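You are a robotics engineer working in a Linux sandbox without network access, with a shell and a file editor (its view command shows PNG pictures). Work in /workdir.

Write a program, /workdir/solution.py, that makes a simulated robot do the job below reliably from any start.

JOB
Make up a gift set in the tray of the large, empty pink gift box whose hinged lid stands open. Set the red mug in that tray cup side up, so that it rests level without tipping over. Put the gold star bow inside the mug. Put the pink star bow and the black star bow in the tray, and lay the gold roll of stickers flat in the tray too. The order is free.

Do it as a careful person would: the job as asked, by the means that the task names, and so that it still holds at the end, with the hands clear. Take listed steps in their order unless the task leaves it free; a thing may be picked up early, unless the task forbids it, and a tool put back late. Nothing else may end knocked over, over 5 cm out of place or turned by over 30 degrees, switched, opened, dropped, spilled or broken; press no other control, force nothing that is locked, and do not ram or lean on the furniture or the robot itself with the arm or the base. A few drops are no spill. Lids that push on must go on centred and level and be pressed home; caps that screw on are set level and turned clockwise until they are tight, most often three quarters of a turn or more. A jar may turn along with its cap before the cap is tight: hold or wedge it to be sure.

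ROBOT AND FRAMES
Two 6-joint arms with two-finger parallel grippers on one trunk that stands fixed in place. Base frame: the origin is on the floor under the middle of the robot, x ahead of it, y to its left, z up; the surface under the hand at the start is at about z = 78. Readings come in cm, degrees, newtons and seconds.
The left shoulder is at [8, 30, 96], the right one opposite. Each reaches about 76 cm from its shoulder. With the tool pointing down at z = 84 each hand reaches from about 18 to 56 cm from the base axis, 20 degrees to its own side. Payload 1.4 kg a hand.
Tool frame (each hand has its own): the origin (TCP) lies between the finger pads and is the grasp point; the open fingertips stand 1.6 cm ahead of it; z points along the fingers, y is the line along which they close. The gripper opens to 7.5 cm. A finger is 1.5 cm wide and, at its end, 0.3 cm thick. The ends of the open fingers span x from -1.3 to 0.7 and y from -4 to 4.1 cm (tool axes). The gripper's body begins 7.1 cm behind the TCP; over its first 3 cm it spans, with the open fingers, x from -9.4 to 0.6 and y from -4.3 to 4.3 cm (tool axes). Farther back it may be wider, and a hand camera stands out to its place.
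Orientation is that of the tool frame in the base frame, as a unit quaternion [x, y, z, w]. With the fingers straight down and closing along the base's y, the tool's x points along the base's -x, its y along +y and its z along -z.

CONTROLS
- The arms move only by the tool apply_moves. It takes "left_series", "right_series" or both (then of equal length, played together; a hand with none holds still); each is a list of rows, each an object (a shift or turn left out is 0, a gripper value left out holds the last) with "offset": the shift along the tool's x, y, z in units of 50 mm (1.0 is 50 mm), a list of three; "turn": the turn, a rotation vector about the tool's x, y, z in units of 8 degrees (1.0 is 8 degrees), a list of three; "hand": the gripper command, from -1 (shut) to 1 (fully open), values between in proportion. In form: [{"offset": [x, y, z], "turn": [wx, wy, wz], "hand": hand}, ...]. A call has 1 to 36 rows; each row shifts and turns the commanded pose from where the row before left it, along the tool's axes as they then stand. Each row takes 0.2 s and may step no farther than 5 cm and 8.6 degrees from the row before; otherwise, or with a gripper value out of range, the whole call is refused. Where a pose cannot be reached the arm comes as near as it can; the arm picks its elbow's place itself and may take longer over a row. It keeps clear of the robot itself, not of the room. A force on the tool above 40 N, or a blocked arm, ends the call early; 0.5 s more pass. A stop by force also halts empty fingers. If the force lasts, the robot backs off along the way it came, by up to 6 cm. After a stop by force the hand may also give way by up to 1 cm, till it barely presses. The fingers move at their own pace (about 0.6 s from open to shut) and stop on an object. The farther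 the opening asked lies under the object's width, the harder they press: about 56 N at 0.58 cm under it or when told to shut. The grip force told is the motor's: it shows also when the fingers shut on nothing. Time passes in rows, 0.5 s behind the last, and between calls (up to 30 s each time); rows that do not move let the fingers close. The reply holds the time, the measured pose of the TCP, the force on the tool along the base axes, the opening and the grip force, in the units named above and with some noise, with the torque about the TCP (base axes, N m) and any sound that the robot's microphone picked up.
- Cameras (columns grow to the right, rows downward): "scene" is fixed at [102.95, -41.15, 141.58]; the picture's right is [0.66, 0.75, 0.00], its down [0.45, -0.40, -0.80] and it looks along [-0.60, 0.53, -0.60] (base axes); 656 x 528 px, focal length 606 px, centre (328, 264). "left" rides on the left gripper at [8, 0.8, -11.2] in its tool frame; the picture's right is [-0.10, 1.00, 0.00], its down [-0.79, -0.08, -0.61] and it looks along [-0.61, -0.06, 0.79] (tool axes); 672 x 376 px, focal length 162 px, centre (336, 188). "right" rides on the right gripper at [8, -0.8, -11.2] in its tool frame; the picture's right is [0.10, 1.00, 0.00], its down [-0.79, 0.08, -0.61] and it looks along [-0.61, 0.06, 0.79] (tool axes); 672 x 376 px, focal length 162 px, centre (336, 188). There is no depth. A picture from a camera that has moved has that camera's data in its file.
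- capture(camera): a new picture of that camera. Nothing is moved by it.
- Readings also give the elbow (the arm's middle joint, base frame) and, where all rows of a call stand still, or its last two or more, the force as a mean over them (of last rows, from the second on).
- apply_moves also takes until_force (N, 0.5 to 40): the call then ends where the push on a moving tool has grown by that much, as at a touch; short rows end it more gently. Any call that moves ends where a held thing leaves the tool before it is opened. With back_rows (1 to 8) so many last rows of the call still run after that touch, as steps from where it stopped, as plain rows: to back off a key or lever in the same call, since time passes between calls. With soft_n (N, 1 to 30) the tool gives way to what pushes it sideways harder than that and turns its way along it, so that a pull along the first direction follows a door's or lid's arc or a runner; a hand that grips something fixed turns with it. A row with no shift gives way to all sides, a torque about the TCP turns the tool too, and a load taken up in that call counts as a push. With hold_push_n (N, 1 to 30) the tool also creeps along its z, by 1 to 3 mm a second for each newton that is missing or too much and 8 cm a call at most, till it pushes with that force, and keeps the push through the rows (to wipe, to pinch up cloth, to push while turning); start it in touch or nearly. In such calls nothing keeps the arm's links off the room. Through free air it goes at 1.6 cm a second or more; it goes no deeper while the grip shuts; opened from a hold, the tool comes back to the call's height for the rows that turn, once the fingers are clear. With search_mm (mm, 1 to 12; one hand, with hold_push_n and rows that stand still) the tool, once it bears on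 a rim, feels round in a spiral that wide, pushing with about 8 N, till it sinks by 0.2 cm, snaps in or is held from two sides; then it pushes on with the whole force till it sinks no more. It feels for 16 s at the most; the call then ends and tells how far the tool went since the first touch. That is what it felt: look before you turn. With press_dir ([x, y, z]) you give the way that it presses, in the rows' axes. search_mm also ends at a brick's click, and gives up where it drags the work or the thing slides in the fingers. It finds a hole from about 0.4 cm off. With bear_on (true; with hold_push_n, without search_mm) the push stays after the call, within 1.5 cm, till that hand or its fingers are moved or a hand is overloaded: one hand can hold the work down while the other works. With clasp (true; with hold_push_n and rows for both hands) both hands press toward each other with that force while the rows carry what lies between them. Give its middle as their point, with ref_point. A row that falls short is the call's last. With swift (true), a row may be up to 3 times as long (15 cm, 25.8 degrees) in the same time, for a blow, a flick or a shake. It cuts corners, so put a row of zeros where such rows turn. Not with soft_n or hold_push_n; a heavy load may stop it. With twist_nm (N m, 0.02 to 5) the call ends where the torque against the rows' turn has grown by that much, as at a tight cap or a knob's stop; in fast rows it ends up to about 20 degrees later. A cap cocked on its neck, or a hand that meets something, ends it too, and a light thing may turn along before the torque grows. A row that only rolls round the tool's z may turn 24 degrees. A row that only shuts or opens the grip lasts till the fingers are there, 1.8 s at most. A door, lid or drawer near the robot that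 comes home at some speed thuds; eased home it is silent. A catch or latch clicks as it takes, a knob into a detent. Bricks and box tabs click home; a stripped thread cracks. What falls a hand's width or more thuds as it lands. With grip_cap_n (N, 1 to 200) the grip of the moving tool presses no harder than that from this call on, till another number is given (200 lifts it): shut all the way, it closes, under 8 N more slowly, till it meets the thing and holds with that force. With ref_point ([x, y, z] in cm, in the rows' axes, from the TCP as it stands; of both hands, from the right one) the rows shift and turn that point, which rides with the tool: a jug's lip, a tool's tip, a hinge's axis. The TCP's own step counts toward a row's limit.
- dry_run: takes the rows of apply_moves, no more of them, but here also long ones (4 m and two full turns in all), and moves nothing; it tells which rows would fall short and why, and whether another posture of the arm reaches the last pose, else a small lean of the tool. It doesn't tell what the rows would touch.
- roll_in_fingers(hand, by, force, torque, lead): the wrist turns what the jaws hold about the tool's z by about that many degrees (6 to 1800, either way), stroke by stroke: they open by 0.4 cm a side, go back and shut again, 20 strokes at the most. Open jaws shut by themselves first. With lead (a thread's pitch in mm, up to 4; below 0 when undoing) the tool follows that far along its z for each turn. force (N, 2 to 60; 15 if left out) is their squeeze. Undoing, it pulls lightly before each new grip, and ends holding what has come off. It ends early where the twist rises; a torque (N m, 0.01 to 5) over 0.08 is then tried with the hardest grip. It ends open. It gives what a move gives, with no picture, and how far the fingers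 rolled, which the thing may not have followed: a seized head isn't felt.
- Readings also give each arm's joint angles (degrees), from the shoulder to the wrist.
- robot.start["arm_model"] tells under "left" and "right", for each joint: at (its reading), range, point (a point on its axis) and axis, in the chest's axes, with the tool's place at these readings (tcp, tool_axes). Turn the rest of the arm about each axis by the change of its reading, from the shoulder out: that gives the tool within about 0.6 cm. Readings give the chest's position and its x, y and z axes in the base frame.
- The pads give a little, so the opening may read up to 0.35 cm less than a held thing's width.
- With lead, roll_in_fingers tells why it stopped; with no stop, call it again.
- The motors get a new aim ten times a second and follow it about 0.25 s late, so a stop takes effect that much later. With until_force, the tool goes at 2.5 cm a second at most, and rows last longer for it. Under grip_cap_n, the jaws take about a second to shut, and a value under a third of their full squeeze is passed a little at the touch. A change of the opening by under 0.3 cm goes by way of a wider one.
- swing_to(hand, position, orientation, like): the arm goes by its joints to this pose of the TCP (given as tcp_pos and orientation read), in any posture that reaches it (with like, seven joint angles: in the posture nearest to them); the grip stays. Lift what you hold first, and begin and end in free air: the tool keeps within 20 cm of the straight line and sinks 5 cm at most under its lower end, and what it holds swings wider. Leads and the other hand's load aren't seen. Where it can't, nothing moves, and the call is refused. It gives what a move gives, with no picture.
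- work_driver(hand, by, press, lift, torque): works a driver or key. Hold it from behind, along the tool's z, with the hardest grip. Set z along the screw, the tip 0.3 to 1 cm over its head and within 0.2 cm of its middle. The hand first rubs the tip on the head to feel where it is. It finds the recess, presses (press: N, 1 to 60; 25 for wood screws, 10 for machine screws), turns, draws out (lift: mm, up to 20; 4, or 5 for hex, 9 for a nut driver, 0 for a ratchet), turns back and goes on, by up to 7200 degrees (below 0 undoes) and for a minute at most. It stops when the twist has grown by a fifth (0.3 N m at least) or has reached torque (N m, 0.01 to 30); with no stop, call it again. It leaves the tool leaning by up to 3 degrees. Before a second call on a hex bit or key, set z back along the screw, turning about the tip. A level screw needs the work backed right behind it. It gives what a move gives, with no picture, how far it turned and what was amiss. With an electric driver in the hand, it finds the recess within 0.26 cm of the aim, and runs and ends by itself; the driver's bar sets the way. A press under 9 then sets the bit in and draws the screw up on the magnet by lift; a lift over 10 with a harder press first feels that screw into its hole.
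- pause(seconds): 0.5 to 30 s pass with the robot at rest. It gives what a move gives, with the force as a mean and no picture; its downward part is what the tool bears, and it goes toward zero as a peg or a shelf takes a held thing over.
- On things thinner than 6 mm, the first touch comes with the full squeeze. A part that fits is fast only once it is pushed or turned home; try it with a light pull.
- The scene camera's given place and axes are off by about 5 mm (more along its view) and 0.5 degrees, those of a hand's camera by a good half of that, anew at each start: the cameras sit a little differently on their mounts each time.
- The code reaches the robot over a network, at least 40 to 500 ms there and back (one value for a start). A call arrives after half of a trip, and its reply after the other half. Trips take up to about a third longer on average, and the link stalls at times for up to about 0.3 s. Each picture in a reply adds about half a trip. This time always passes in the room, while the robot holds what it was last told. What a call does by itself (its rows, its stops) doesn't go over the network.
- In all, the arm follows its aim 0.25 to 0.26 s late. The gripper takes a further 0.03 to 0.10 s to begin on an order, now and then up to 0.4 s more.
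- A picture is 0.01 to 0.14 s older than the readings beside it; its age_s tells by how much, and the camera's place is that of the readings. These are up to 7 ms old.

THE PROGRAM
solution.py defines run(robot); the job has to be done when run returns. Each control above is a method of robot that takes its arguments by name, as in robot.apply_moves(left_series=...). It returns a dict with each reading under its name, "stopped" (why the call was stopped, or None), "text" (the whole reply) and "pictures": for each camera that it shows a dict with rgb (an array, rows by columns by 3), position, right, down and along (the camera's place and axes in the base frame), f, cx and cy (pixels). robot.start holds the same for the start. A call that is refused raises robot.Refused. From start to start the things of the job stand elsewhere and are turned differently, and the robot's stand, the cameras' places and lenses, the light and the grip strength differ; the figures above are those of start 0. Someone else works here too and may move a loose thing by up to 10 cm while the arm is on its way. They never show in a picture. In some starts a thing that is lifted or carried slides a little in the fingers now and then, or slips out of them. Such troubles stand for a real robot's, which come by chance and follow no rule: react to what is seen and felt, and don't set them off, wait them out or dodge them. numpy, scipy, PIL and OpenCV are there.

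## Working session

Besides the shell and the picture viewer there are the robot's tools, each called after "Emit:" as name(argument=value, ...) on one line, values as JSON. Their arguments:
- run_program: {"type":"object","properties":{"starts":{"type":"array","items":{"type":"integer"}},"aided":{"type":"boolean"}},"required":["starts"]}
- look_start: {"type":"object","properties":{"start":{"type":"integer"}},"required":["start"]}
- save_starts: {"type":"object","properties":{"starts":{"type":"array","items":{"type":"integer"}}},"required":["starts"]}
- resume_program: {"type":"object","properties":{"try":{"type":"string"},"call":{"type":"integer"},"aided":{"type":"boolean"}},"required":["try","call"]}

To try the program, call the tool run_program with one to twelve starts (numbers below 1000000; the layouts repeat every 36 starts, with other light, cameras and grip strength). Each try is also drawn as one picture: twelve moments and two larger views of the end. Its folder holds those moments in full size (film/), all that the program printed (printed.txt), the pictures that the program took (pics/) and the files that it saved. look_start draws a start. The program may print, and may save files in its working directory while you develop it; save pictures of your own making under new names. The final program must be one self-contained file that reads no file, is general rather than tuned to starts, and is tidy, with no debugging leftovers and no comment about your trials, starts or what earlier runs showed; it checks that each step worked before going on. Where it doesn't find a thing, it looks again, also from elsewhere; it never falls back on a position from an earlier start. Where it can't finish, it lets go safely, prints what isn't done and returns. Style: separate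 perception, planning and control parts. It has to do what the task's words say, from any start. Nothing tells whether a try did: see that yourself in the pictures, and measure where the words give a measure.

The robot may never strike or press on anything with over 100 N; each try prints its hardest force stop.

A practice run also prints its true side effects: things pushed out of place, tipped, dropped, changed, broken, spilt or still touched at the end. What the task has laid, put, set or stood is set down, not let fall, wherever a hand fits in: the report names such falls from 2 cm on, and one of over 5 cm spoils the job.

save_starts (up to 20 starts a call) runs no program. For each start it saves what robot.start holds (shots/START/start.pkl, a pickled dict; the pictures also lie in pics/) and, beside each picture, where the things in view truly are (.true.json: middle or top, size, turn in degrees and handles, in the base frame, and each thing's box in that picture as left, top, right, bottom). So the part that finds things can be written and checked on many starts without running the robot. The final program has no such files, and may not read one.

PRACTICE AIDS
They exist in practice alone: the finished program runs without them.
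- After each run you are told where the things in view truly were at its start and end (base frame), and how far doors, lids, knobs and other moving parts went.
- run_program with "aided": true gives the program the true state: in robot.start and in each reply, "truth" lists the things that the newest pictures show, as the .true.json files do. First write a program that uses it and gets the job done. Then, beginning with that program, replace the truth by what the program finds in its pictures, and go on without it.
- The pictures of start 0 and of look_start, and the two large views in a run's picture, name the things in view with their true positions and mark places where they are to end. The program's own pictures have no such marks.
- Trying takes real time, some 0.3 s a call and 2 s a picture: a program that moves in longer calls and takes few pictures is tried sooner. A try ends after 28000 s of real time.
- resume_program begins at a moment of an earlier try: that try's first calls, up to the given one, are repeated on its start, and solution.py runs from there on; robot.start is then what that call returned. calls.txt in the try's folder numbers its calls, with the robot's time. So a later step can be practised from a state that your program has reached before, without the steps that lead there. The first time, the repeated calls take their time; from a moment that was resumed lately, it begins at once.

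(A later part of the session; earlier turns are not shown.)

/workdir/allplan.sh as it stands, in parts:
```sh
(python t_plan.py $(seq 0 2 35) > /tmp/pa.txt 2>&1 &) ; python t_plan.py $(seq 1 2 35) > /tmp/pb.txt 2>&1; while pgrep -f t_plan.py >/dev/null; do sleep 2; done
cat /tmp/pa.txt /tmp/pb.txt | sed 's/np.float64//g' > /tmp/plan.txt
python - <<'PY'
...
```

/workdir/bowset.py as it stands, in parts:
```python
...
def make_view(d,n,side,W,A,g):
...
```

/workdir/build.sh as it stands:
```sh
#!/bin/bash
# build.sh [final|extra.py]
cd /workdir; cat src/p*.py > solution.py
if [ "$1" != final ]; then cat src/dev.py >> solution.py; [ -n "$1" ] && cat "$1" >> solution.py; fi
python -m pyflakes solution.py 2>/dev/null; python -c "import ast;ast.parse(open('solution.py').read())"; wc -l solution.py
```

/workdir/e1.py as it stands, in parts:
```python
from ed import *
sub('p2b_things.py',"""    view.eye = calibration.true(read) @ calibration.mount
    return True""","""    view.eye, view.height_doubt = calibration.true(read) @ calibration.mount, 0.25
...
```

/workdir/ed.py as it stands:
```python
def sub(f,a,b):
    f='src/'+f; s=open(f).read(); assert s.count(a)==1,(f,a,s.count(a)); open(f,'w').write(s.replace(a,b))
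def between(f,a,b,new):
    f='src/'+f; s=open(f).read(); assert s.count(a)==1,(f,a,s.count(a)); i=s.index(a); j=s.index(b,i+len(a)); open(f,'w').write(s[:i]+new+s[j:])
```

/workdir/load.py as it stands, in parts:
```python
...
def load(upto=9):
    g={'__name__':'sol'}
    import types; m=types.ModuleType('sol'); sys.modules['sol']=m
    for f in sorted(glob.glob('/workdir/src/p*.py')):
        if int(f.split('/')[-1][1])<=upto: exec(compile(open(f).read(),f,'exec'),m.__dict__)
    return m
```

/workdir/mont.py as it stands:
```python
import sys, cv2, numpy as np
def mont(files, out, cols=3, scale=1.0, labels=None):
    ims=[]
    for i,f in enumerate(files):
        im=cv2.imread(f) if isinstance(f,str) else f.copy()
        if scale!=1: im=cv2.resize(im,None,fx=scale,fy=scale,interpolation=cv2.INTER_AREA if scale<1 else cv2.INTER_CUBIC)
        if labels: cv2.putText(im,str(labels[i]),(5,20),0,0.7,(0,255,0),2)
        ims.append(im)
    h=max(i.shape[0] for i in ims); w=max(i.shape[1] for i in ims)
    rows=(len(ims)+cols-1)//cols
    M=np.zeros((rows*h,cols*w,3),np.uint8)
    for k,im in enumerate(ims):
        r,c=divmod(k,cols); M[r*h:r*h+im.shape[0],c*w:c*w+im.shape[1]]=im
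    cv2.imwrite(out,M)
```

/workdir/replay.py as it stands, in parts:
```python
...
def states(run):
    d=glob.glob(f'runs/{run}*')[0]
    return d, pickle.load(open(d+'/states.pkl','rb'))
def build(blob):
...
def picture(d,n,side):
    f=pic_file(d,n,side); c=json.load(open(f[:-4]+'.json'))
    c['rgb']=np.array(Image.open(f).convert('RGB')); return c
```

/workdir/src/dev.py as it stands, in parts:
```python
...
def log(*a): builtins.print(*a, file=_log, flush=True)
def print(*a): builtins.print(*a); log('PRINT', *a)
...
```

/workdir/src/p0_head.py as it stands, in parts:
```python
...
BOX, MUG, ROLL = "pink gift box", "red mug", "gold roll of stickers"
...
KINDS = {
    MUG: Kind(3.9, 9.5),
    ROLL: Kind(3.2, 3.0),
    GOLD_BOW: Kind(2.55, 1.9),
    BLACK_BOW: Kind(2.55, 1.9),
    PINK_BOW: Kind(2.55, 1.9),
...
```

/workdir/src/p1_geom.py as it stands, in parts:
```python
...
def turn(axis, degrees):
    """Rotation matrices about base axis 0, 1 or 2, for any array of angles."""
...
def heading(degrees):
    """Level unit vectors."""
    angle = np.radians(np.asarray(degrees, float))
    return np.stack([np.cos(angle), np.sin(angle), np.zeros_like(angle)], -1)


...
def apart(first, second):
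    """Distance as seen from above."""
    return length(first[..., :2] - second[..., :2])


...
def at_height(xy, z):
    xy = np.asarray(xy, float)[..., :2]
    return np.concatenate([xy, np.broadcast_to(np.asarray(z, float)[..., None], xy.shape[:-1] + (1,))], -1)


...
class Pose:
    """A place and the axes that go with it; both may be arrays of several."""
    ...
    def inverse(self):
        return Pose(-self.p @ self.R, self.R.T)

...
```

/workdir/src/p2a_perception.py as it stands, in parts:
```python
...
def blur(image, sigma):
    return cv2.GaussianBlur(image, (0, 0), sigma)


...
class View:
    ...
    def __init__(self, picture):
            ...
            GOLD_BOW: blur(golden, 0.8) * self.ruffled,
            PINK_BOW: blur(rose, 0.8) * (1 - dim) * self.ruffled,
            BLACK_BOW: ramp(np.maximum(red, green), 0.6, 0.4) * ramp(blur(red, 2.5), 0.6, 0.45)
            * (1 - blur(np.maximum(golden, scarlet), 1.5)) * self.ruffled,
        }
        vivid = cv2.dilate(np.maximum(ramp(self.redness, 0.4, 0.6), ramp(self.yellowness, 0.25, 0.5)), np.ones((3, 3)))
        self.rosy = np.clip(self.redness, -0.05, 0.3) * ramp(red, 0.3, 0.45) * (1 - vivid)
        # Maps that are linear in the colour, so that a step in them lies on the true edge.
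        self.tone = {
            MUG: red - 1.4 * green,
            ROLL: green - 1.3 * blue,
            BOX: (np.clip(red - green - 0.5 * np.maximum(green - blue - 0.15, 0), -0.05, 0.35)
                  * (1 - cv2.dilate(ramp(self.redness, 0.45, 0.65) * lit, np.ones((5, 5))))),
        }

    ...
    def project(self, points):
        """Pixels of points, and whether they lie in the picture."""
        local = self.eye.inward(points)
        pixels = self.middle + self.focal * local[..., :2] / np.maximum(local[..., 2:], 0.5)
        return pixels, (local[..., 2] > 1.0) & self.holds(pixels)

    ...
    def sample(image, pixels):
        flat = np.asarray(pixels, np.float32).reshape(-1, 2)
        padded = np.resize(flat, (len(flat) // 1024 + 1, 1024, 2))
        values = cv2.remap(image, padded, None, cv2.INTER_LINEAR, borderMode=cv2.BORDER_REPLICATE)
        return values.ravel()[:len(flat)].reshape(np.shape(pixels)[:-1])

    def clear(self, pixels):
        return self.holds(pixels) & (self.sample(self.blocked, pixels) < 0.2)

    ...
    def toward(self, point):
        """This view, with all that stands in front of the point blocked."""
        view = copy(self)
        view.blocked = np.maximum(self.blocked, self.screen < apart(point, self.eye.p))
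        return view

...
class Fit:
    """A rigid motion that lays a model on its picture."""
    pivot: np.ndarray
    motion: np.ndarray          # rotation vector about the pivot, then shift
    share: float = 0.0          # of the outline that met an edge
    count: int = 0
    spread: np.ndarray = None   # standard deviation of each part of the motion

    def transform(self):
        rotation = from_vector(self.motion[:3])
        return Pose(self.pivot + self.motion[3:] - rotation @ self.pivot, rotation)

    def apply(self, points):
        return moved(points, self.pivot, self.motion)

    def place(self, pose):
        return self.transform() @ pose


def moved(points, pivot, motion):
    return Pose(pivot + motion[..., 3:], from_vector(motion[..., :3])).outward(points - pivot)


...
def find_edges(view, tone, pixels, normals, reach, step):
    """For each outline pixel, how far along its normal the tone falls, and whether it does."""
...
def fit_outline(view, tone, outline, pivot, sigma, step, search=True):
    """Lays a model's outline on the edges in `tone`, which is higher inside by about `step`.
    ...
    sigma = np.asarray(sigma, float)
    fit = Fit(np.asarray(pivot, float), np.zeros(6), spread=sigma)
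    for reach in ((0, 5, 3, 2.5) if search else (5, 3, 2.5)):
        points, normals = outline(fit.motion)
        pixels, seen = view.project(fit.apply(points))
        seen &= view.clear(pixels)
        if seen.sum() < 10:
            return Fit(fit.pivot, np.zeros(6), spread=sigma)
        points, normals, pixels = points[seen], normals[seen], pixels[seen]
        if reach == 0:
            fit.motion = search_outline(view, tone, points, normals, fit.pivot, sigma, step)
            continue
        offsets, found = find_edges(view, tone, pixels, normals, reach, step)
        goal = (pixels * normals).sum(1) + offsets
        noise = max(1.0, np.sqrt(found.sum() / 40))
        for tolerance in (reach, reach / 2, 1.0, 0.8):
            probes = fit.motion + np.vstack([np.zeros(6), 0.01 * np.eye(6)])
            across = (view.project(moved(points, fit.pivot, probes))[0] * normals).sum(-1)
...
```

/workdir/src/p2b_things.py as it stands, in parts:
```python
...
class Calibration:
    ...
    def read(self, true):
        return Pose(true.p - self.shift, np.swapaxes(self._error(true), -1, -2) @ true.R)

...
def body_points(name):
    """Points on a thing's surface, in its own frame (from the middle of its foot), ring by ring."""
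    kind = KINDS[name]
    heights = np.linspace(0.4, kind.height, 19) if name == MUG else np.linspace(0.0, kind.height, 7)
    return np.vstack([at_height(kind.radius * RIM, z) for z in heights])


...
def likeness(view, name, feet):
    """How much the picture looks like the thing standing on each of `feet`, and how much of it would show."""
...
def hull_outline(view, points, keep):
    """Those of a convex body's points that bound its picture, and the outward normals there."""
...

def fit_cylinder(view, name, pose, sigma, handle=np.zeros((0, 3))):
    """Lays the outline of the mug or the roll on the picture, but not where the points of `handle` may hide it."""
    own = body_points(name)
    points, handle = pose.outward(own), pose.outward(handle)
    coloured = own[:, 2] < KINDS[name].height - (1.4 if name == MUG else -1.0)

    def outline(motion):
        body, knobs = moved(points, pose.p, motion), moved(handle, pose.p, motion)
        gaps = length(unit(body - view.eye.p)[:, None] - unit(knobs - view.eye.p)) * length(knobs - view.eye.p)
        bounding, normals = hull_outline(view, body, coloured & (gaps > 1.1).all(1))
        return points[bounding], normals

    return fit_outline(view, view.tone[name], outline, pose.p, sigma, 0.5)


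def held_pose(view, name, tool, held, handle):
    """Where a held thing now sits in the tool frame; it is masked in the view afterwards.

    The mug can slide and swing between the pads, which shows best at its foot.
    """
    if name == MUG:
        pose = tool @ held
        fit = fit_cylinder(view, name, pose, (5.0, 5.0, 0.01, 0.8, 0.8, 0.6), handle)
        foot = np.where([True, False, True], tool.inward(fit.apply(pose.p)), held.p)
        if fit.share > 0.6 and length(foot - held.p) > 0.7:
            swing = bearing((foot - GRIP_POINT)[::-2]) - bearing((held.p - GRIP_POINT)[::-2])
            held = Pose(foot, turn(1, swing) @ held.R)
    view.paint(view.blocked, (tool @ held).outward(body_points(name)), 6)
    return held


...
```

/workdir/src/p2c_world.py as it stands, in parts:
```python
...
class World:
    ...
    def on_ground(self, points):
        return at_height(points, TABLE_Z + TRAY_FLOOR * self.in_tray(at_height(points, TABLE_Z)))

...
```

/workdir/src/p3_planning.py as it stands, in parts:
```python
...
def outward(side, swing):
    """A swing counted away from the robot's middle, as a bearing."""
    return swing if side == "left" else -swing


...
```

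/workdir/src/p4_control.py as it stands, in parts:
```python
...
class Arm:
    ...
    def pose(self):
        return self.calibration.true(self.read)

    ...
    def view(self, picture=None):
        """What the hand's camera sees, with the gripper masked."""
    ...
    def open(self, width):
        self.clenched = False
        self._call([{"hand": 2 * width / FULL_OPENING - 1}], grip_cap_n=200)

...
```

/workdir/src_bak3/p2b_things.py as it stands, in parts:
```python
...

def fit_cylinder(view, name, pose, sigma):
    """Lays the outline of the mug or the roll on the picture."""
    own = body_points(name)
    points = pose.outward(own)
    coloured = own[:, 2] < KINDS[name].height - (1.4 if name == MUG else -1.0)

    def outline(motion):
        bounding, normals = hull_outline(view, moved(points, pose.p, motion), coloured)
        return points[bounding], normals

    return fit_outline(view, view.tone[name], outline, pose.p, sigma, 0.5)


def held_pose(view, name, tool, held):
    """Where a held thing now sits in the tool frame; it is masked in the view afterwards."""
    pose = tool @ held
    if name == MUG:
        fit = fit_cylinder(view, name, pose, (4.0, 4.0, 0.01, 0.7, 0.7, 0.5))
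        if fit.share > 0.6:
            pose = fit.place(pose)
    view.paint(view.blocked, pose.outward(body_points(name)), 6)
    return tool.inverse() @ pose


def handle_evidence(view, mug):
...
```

View /workdir/v/a.png

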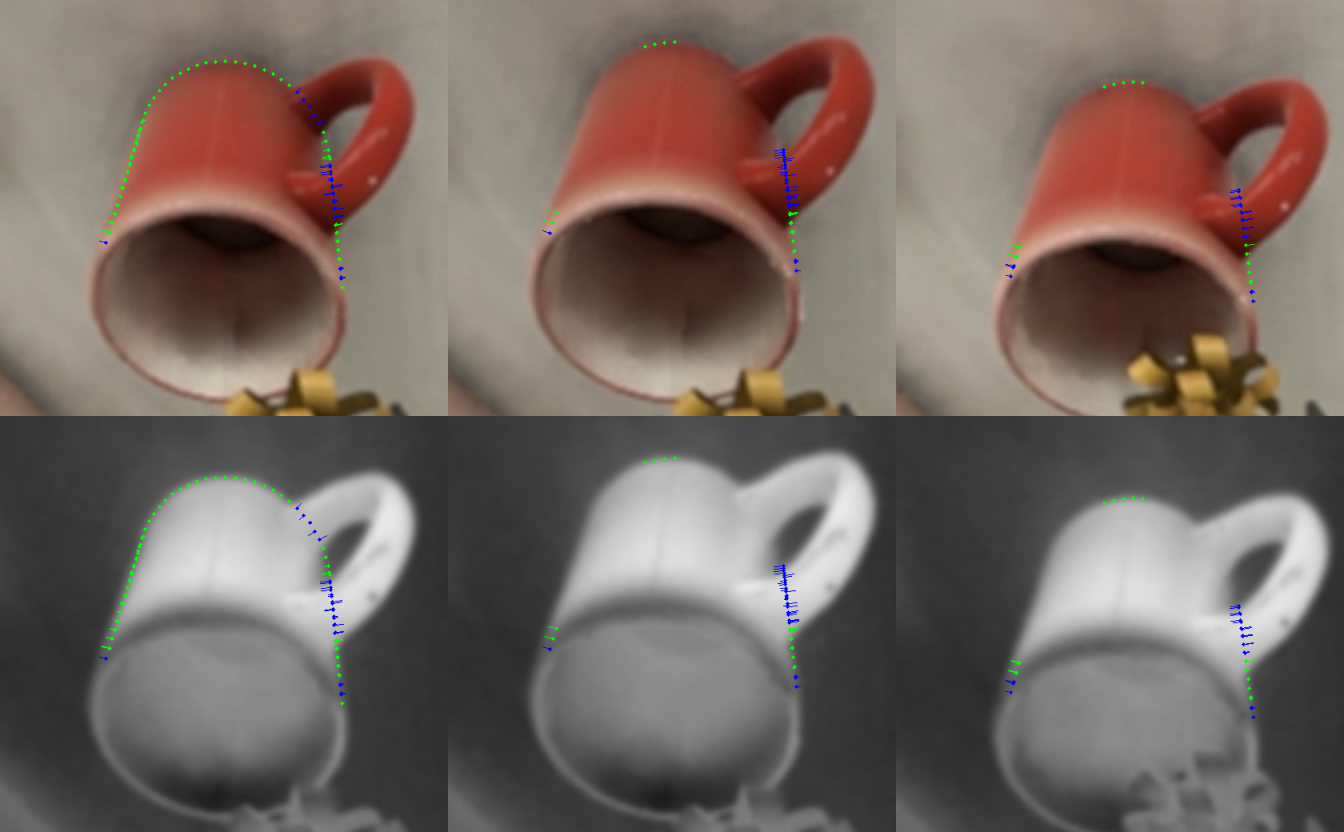

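```bash
cd /workdir && cat > t_mug2.py <<'EOF'
from bowset import *
from multiprocessing import Pool
def cases(run):
    d,st=states(run); B=None
    ok={(int(m[0]),m[1]) for m in re.findall(r'LOOK \[(\d+)\] (left|right) True',open(d+'/log.txt').read())}
    for n,side,b,a,T in st:
        if not T: continue
        W,A,g=build(a)
        bx=[t for t in T if t['name']=='large magnetic gift box']
        if bx: B=S.Pose(S.at_height(np.array(bx[0]['centre']),78.),S.turn(2,bx[0]['yaw']+90))
        m=[t for t in T if t['name']=='mug']
        if not m or W.held==S.MUG or W.box is None or B is None: continue
        X=W.box@B.inverse(); t=X.outward(np.array(m[0]['centre'])-1.9*S.heading(m[0]['yaw']))
        if side!='scene' and (not A[side].calibration.known or S.apart(t,(A[side].pose@A[side].calibration.mount).p)>48): continue
        yield n,side,W,make_view(d,n,side,W,A,g),W.on_ground(t),(n,side) in ok,m[0]['yaw']
def work(run):
    out=[]; rnd=np.random.default_rng(1)
    for n,side,W,v,t,sure,yaw in cases(run):
        foot=t+S.at_height(rnd.normal(size=2)*0.8,0); vv=v.toward(foot)
        close=side!='scene' and S.apart(t,v.eye.p)<30
        fit=S.fit_cylinder(vv,S.MUG,S.Pose(foot,np.eye(3)),(0.01,0.01,0.01,.8,.8,(.18 if sure else .57) if close else .01))
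        out.append(dict(run=run,n=n,side=side,close=close,sure=sure or side=='scene',err=S.apart(fit.apply(foot),t),share=fit.share,count=fit.count,shown=getattr(fit,'shown',0),like=S.likeness(v,S.MUG,fit.apply(foot)[None]),spread=fit.spread[3:5].max(),away=S.apart(t,v.eye.p)))
    return out
if __name__=='__main__':
    runs=[r.split('/')[1] for p in sys.argv[1:] for r in sorted(glob.glob(f'runs/{p}*')) if os.path.exists(r+'/states.pkl')]
    R=sum(Pool(2).map(work,runs,1),[]); pickle.dump(R,open('/tmp/mug.pkl','wb')); print(len(R))
EOF
cat > e5.py <<'EOF'
from ed import *
sub('p2a_perception.py','''    count: int = 0
''','''    count: int = 0
    shown: float = 0.0          # of the outline that nothing hides
''')
sub('p2a_perception.py','''        points, normals, pixels = points[seen], normals[seen], pixels[seen]
''','''        points, normals, pixels, fit.shown = points[seen], normals[seen], pixels[seen], seen.mean()
''')
between('p2b_things.py','def fit_cylinder(','def held_pose(','''def fit_cylinder(view, name, pose, sigma):
    """Lays the outline of the mug or the roll on the picture.

    Where the colour runs on beyond the outline, as into the mug's handle, that part counts as hidden.
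    """
    own = body_points(name)
    points = pose.outward(own)
    coloured = own[:, 2] < KINDS[name].height - (1.4 if name == MUG else -1.0)

    def outline(motion):
        bounding, normals = hull_outline(view, moved(points, pose.p, motion), coloured)
        return points[bounding], normals

    fit = fit_outline(view, view.tone[name], outline, pose.p, sigma, 0.5)
    bounding, normals = outline(fit.motion)
    pixels = view.project(fit.apply(bounding))[0]
    offsets, found = find_edges(view, view.tone[name], pixels, normals, 2.5, 0.5)
    met = found & (np.abs(offsets) < 1.3)
    open_ = view.clear(pixels) & (met | (view.sample(view.member[name], pixels + 1.5 * normals) < 0.5))
    fit.share, fit.shown = met.sum() / max(open_.sum(), 1), open_.mean() if len(open_) else 0.0
    return fit


''')
sub('p2b_things.py','def held_pose(view, name, tool, held, handle):','def held_pose(view, name, tool, held):')
sub('p2b_things.py','0.8, 0.8, 0.6), handle)','0.8, 0.8, 0.6))')
EOF
cp -r src src_bak4; python e5.py; ./build.sh final; time python t_mug2.py 016 017 018
```

```text
2038 solution.py
676
real	2m26.012s
user	4m37.167s
sys	0m4.426s
```

```bash
cd /workdir && cat > a_mug.py <<'EOF'
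import pickle,numpy as np
np.set_printoptions(suppress=True,precision=2,linewidth=200)
R=pickle.load(open('/tmp/mug.pkl','rb'))
for title,X in (('close sure',[r for r in R if r['close'] and r['sure']]),('close unsure',[r for r in R if r['close'] and not r['sure']]),('far sure',[r for r in R if not r['close'] and r['sure'] and r['side']!='scene']),('scene',[r for r in R if r['side']=='scene'])):
    print(title,len(X))
    for lo,hi in ((0,.3),(.3,.45),(.45,.6),(.6,.75),(.75,1.01)):
        o=f'  shown {lo}-{hi}: '
        for a,b in ((0,.6),(.6,.75),(.75,.85),(.85,1.01)):
            e=np.array([r['err'] for r in X if lo<=r['shown']<hi and a<=r['share']<b])
            o+=f' | sh{a}: n{len(e):3d} '+(f'med {np.median(e):.1f} max {e.max():.1f}' if len(e) else ' '*15)
        print(o)
print([(r['run'],r['n'],round(r['err'],1),round(r['share'],2),round(r['shown'],2),round(r['away'])) for r in R if r['close'] and r['sure'] and r['err']>0.9 and r['share']>0.75 and r['shown']>.3])
print([(r['run'],r['n'],round(r['err'],1),round(r['share'],2),round(r['shown'],2),round(r['away'])) for r in R if r['close'] and r['away']<17 and (r['share']<0.75 or r['shown']<0.45)])
EOF
python a_mug.py | sed 's/np.float64//g'
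```

```text
close sure 173
  shown 0-0.3:  | sh0: n  6 med 1.1 max 2.6 | sh0.6: n  0                 | sh0.75: n  2 med 0.2 max 0.3 | sh0.85: n  4 med 0.2 max 0.3
  shown 0.3-0.45:  | sh0: n  1 med 0.0 max 0.0 | sh0.6: n  4 med 0.3 max 0.4 | sh0.75: n  1 med 0.3 max 0.3 | sh0.85: n  6 med 0.2 max 0.4
  shown 0.45-0.6:  | sh0: n  1 med 0.4 max 0.4 | sh0.6: n  3 med 0.7 max 0.9 | sh0.75: n  2 med 0.4 max 0.6 | sh0.85: n  6 med 0.4 max 0.8
  shown 0.6-0.75:  | sh0: n  1 med 1.6 max 1.6 | sh0.6: n  2 med 0.4 max 0.6 | sh0.75: n  4 med 0.3 max 0.5 | sh0.85: n 29 med 0.3 max 1.2
  shown 0.75-1.01:  | sh0: n  5 med 0.3 max 0.5 | sh0.6: n  4 med 0.2 max 0.4 | sh0.75: n  6 med 0.3 max 0.5 | sh0.85: n 86 med 0.4 max 1.4
close unsure 50
  shown 0-0.3:  | sh0: n  8 med 0.8 max 1.9 | sh0.6: n  0                 | sh0.75: n  0                 | sh0.85: n  1 med 1.3 max 1.3
  shown 0.3-0.45:  | sh0: n  0                 | sh0.6: n  0                 | sh0.75: n  1 med 0.5 max 0.5 | sh0.85: n  5 med 0.4 max 1.5
  shown 0.45-0.6:  | sh0: n  0                 | sh0.6: n  2 med 0.8 max 1.3 | sh0.75: n  4 med 0.9 max 1.5 | sh0.85: n  8 med 0.7 max 1.1
  shown 0.6-0.75:  | sh0: n  0                 | sh0.6: n  1 med 0.6 max 0.6 | sh0.75: n  0                 | sh0.85: n  6 med 0.5 max 1.5
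  shown 0.75-1.01:  | sh0: n  2 med 0.5 max 0.6 | sh0.6: n  1 med 0.2 max 0.2 | sh0.75: n  3 med 0.5 max 0.7 | sh0.85: n  8 med 0.8 max 1.2
far sure 234
  shown 0-0.3:  | sh0: n 67 med 0.9 max 2.6 | sh0.6: n  2 med 1.1 max 2.0 | sh0.75: n  0                 | sh0.85: n 16 med 0.3 max 2.4
  shown 0.3-0.45:  | sh0: n  7 med 0.2 max 1.9 | sh0.6: n  3 med 0.2 max 0.3 | sh0.75: n  2 med 0.4 max 0.8 | sh0.85: n 25 med 0.4 max 1.1
  shown 0.45-0.6:  | sh0: n  2 med 1.6 max 1.7 | sh0.6: n  5 med 1.3 max 2.3 | sh0.75: n 11 med 0.3 max 1.9 | sh0.85: n 24 med 0.3 max 0.8
  shown 0.6-0.75:  | sh0: n  0                 | sh0.6: n  0                 | sh0.75: n  5 med 0.4 max 1.2 | sh0.85: n 18 med 0.4 max 0.8
  shown 0.75-1.01:  | sh0: n  0                 | sh0.6: n  0                 | sh0.75: n  7 med 0.2 max 0.4 | sh0.85: n 39 med 0.5 max 1.1
scene 179
  shown 0-0.3:  | sh0: n  2 med 2.0 max 2.6 | sh0.6: n  0                 | sh0.75: n  0                 | sh0.85: n  0                
  shown 0.3-0.45:  | sh0: n  0                 | sh0.6: n  0                 | sh0.75: n  0                 | sh0.85: n  0                
  shown 0.45-0.6:  | sh0: n 16 med 1.5 max 3.2 | sh0.6: n  2 med 0.5 max 0.5 | sh0.75: n  2 med 0.2 max 0.2 | sh0.85: n  4 med 0.6 max 0.7
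  shown 0.6-0.75:  | sh0: n  5 med 0.3 max 0.6 | sh0.6: n  4 med 0.3 max 0.3 | sh0.75: n  0                 | sh0.85: n  5 med 0.7 max 0.7
  shown 0.75-1.01:  | sh0: n 13 med 0.3 max 1.6 | sh0.6: n 13 med 0.2 max 0.3 | sh0.75: n 13 med 0.2 max 1.0 | sh0.85: n100 med 0.3 max 0.7
[('016_start17', 11, (1.0), (1.0), (0.94), 28), ('016_start17', 13, (1.4), (0.99), (0.96), 28), ('017_start16', 161, (0.9), (0.91), (0.69), 15), ('018_start42', 83, (1.1), (0.96), (0.83), 30), ('018_start46', 90, (1.0), (0.96), (0.76), 24), ('018_start47', 8, (0.9), (1.0), (0.92), 27), ('018_start54', 259, (1.2), (0.88), (0.66), 26), ('018_start54', 307, (1.1), (0.87), (0.68), 27), ('018_start54', 355, (1.2), (0.9), (0.67), 26), ('018_start54', 403, (1.2), (0.87), (0.65), 26)]
[('016_start17', 195, (0.3), (0.82), (0.28), 15), ('016_start19', 13, (0.2), (0.68), (0.92), 15), ('016_start19', 41, (0.3), (0.6), (0.6), 8), ('016_start19', 162, (0.2), (0.21), (0.8), 14), ('016_start21', 245, (0.2), (0.89), (0.29), 14), ('016_start3', 35, (0.2), (0.93), (0.38), 14), ('016_start3', 151, (0.2), (0.87), (0.39), 14), ('016_start3', 183, (0.7), (0.0), (0.05), 14), ('016_start4', 236, (0.4), (0.69), (0.97), 13), ('016_start4', 240, (0.2), (0.7), (1.0), 9), ('016_start9', 206, (0.0), (0.56), (0.45), 15), ('017_start14', 28, (1.3), (0.69), (0.53), 16), ('017_start14', 41, (0.6), (0.69), (0.64), 15), ('017_start16', 35, (0.3), (0.0), (1.0), 4), ('017_start16', 188, (0.3), (0.62), (0.38), 15), ('017_start21', 168, (0.5), (0.81), (0.43), 15), ('017_start21', 201, (0.1), (0.82), (0.28), 15), ('017_start3', 184, (0.2), (1.0), (0.36), 14), ('017_start3', 187, (0.4), (1.0), (0.37), 14), ('017_start3', 212, (0.1), (0.89), (0.25), 14), ('017_start30', 184, (0.2), (1.0), (0.36), 14), ('017_start30', 187, (0.4), (1.0), (0.37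), 14), ('017_start30', 212, (0.1), (0.89), (0.25), 14), ('017_start4', 240, (0.1), (0.67), (0.99), 9), ('018_start42', 77, (0.3), (0.74), (0.68), 9), ('018_start42', 178, (0.5), (0.38), (0.86), 13), ('018_start42', 185, (0.5), (0.56), (0.78), 14), ('018_start42', 187, (0.6), (0.53), (0.84), 14), ('018_start42', 216, (0.6), (0.73), (0.73), 15), ('018_start46', 51, (2.6), (0.0), 0.0, 0), ('018_start46', 183, (0.4), (0.44), (0.59), 13), ('018_start47', 182, (0.1), (0.74), (0.47), 15), ('018_start49', 226, (0.2), (0.93), (0.37), 15), ('018_start54', 34, (0.2), (0.72), (0.77), 12), ('018_start54', 38, (0.4), (0.32), (1.0), 4), ('018_start54', 189, (0.3), (0.94), (0.42), 14), ('018_start56', 148, (0.2), (0.6), (0.38), 14), ('018_start58', 38, (0.2), (0.54), (1.0), 6), ('018_start58', 164, (0.4), (0.67), (0.33), 15)]
```

```bash
cd /workdir && cat > t_x.py <<'EOF'
from t_mug2 import *
import cv2
from mont import mont
fs=[]
fe=S.find_edges; rec={}
def spy(view,tone,pixels,normals,reach,step):
    o,f=fe(view,tone,pixels,normals,reach,step); rec.update(p=pixels,n=normals,o=o,f=f,t=tone); return o,f
S.find_edges=spy
for arg in sys.argv[1:]:
    run,n=arg.split(','); n=int(n); d,e,(W,A,g)=at(run,n); side=e[1]
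    v=make_view(d,n,side,W,A,g); foot=W.things[S.MUG].p
    k=3; im=cv2.resize(picture(d,n,side)['rgb'],None,fx=k,fy=k,interpolation=cv2.INTER_CUBIC)
    fit=S.fit_cylinder(v.toward(foot),S.MUG,S.Pose(foot,np.eye(3)),(0.01,0.01,0.01,.8,.8,.18)); print(arg,fit.share,fit.shown)
    q=lambda p:tuple(np.rint((p+.5)*k-.5).astype(int).tolist())
    for p,nn,o,f in zip(rec['p'],rec['n'],rec['o'],rec['f']):
        c=(0,255,0) if f and abs(o)<1.3 else (255,255,0) if f else (0,0,255)
        cv2.line(im,q(p),q(p+nn*o),c,1); cv2.circle(im,q(p),1,c,-1)
    c=np.clip(v.project(foot+[0,0,4.5])[0],(80,80),(590,290)).astype(int)*k
    Image.fromarray(im[c[1]-240:c[1]+240,c[0]-240:c[0]+240]).save(f'v/o{len(fs)}.png'); fs.append(f'v/o{len(fs)}.png')
mont(fs,'v/a.png',3,0.9)
EOF
python t_x.py 016_start19,162 018_start42,178 018_start42,185 018_start46,183 016_start19,13 016_start9,206
```

```text
016_start19,162 0.2125 0.8
018_start42,178 0.38461538461538464 0.8571428571428571
018_start42,185 0.5555555555555556 0.782608695652174
018_start46,183 0.4444444444444444 0.5869565217391305
016_start19,13 0.6785714285714286 0.9180327868852459
016_start9,206 0.5609756097560976 0.44565217391304346
```

View /workdir/v/a.png

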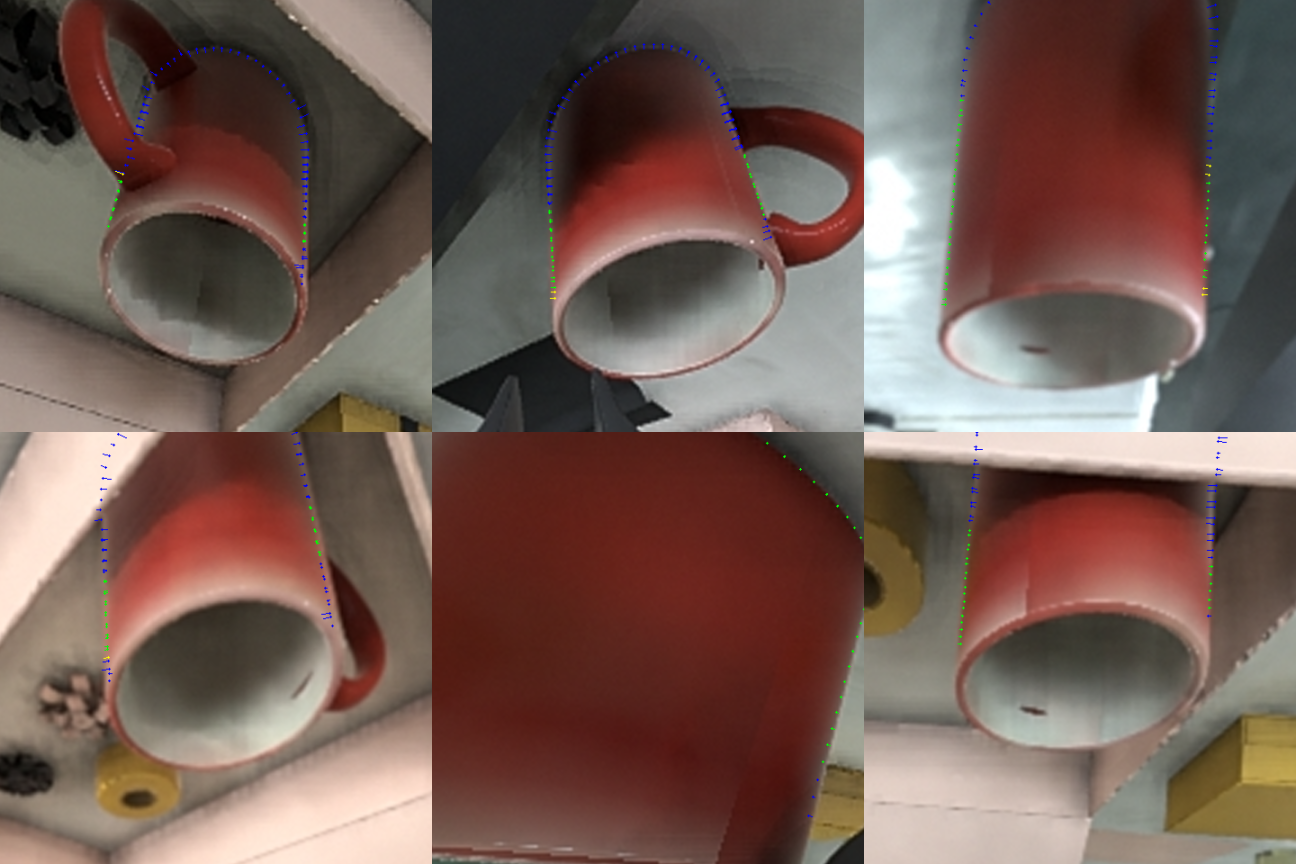

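```bash
cd /workdir && cat > e6.py <<'EOF'
from ed import *
sub('p2a_perception.py','''        self.tone = {
            MUG: red - 1.4 * green,
            ROLL: green - 1.3 * blue,''','''        shade = blur(red, 3.0) + 0.1
        self.tone = {
            MUG: (red - 1.4 * green) / shade,
            ROLL: (green - 1.3 * blue) / shade,''')
EOF
python e6.py; ./build.sh final; python t_mug2.py 016 017 018; python a_mug.py | sed 's/np.float64//g'
```

```text
2039 solution.py
676
close sure 173
  shown 0-0.3:  | sh0: n  6 med 1.1 max 2.6 | sh0.6: n  0                 | sh0.75: n  2 med 0.3 max 0.4 | sh0.85: n  5 med 0.2 max 0.3
  shown 0.3-0.45:  | sh0: n  0                 | sh0.6: n  3 med 0.2 max 0.3 | sh0.75: n  3 med 0.3 max 0.4 | sh0.85: n  6 med 0.2 max 0.4
  shown 0.45-0.6:  | sh0: n  1 med 0.4 max 0.4 | sh0.6: n  1 med 0.1 max 0.1 | sh0.75: n  2 med 0.6 max 0.9 | sh0.85: n  7 med 0.5 max 0.8
  shown 0.6-0.75:  | sh0: n  1 med 1.3 max 1.3 | sh0.6: n  1 med 0.3 max 0.3 | sh0.75: n  4 med 0.3 max 0.5 | sh0.85: n 31 med 0.3 max 1.1
  shown 0.75-1.01:  | sh0: n  4 med 0.2 max 0.2 | sh0.6: n  3 med 0.2 max 0.5 | sh0.75: n  5 med 0.2 max 0.4 | sh0.85: n 88 med 0.4 max 1.4
close unsure 50
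  shown 0-0.3:  | sh0: n  8 med 0.8 max 1.9 | sh0.6: n  0                 | sh0.75: n  0                 | sh0.85: n  1 med 1.3 max 1.3
  shown 0.3-0.45:  | sh0: n  0                 | sh0.6: n  0                 | sh0.75: n  2 med 1.0 max 1.5 | sh0.85: n  6 med 0.4 max 1.4
  shown 0.45-0.6:  | sh0: n  0                 | sh0.6: n  2 med 1.1 max 1.3 | sh0.75: n  3 med 0.4 max 1.3 | sh0.85: n  6 med 0.6 max 0.8
  shown 0.6-0.75:  | sh0: n  0                 | sh0.6: n  0                 | sh0.75: n  2 med 0.4 max 0.4 | sh0.85: n  8 med 0.7 max 1.5
  shown 0.75-1.01:  | sh0: n  1 med 0.7 max 0.7 | sh0.6: n  0                 | sh0.75: n  1 med 0.3 max 0.3 | sh0.85: n 10 med 0.7 max 1.2
far sure 234
  shown 0-0.3:  | sh0: n 68 med 1.0 max 2.6 | sh0.6: n  0                 | sh0.75: n  0                 | sh0.85: n 15 med 0.3 max 2.4
  shown 0.3-0.45:  | sh0: n  0                 | sh0.6: n  1 med 0.1 max 0.1 | sh0.75: n  2 med 0.2 max 0.3 | sh0.85: n 35 med 0.4 max 1.1
  shown 0.45-0.6:  | sh0: n  5 med 1.3 max 1.6 | sh0.6: n  3 med 2.1 max 2.2 | sh0.75: n  8 med 0.4 max 1.9 | sh0.85: n 28 med 0.3 max 0.8
  shown 0.6-0.75:  | sh0: n  0                 | sh0.6: n  2 med 0.4 max 0.4 | sh0.75: n  4 med 0.4 max 1.5 | sh0.85: n 17 med 0.4 max 0.9
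  shown 0.75-1.01:  | sh0: n  0                 | sh0.6: n  0                 | sh0.75: n  8 med 0.3 max 0.5 | sh0.85: n 38 med 0.5 max 1.3
scene 179
  shown 0-0.3:  | sh0: n  1 med 2.6 max 2.6 | sh0.6: n  0                 | sh0.75: n  0                 | sh0.85: n  0                
  shown 0.3-0.45:  | sh0: n  0                 | sh0.6: n  0                 | sh0.75: n  0                 | sh0.85: n  0                
  shown 0.45-0.6:  | sh0: n  3 med 0.2 max 3.1 | sh0.6: n  2 med 0.6 max 0.7 | sh0.75: n  3 med 0.4 max 1.1 | sh0.85: n  5 med 0.7 max 0.8
  shown 0.6-0.75:  | sh0: n  5 med 0.3 max 0.3 | sh0.6: n  3 med 0.2 max 0.3 | sh0.75: n  1 med 0.4 max 0.4 | sh0.85: n  5 med 0.8 max 0.8
  shown 0.75-1.01:  | sh0: n  6 med 0.3 max 2.4 | sh0.6: n 27 med 0.3 max 0.6 | sh0.75: n 26 med 0.3 max 1.0 | sh0.85: n 92 med 0.3 max 0.8
[('016_start17', 11, (1.0), (1.0), (0.95), 28), ('016_start17', 13, (1.4), (0.99), (0.94), 28), ('016_start9', 213, (0.9), (0.83), (0.51), 23), ('017_start16', 161, (0.9), (0.91), (0.69), 15), ('018_start42', 83, (1.2), (0.95), (0.83), 30), ('018_start46', 87, (0.9), (1.0), (1.0), 27), ('018_start46', 90, (1.1), (0.98), (0.75), 24), ('018_start47', 8, (0.9), (0.99), (0.92), 27), ('018_start54', 259, (1.1), (0.92), (0.68), 26), ('018_start54', 307, (1.0), (0.9), (0.69), 27), ('018_start54', 355, (1.1), (0.92), (0.69), 26), ('018_start54', 403, (1.1), (0.92), (0.62), 26), ('018_start56', 65, (0.9), (0.98), (0.87), 28)]
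[('016_start17', 195, (0.3), (0.88), (0.28), 15), ('016_start19', 41, (0.7), (0.48), (0.95), 8), ('016_start19', 162, (0.2), (0.41), (0.76), 14), ('016_start21', 245, (0.2), (0.89), (0.29), 14), ('016_start3', 35, (0.2), (0.97), (0.38), 14), ('016_start3', 151, (0.2), (0.87), (0.39), 14), ('016_start3', 183, (0.7), (0.0), (0.05), 14), ('016_start9', 206, (0.0), (0.63), (0.45), 15), ('017_start14', 28, (1.3), (0.69), (0.53), 16), ('017_start14', 31, (1.5), (0.76), (0.45), 14), ('017_start14', 41, (0.9), (0.71), (0.55), 15), ('017_start16', 35, (0.2), (0.0), (1.0), 4), ('017_start16', 188, (0.3), (0.72), (0.38), 15), ('017_start21', 168, (0.5), (0.81), (0.43), 15), ('017_start21', 201, (0.1), (0.82), (0.28), 15), ('017_start3', 184, (0.2), (1.0), (0.32), 14), ('017_start3', 187, (0.4), (1.0), (0.37), 14), ('017_start3', 212, (0.1), (0.94), (0.24), 14), ('017_start30', 184, (0.2), (1.0), (0.32), 14), ('017_start30', 187, (0.4), (1.0), (0.37), 14), ('017_start30', 212, (0.1), (0.94), (0.24), 14), ('017_start4', 240, (0.1), (0.68), (0.99), 9), ('018_start42', 77, (0.3), (0.73), (0.68), 9), ('018_start42', 178, (0.5), (0.63), (0.86), 13), ('018_start46', 51, (2.6), (0.0), 0.0, 0), ('018_start46', 183, (0.4), (0.46), (0.57), 13), ('018_start47', 182, (0.1), (0.7), (0.47), 15), ('018_start49', 226, (0.2), (0.93), (0.37), 15), ('018_start54', 34, (0.2), (0.72), (0.77), 12), ('018_start54', 38, (0.2), (0.0), (1.0), 4), ('018_start54', 189, (0.3), (0.93), (0.36), 14), ('018_start54', 216, (0.4), (0.85), (0.28), 15), ('018_start56', 148, (0.2), (0.65), (0.37), 14), ('018_start58', 38, (0.2), (0.55), (1.0), 6), ('018_start58', 164, (0.4), (0.82), (0.3), 15)]
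```

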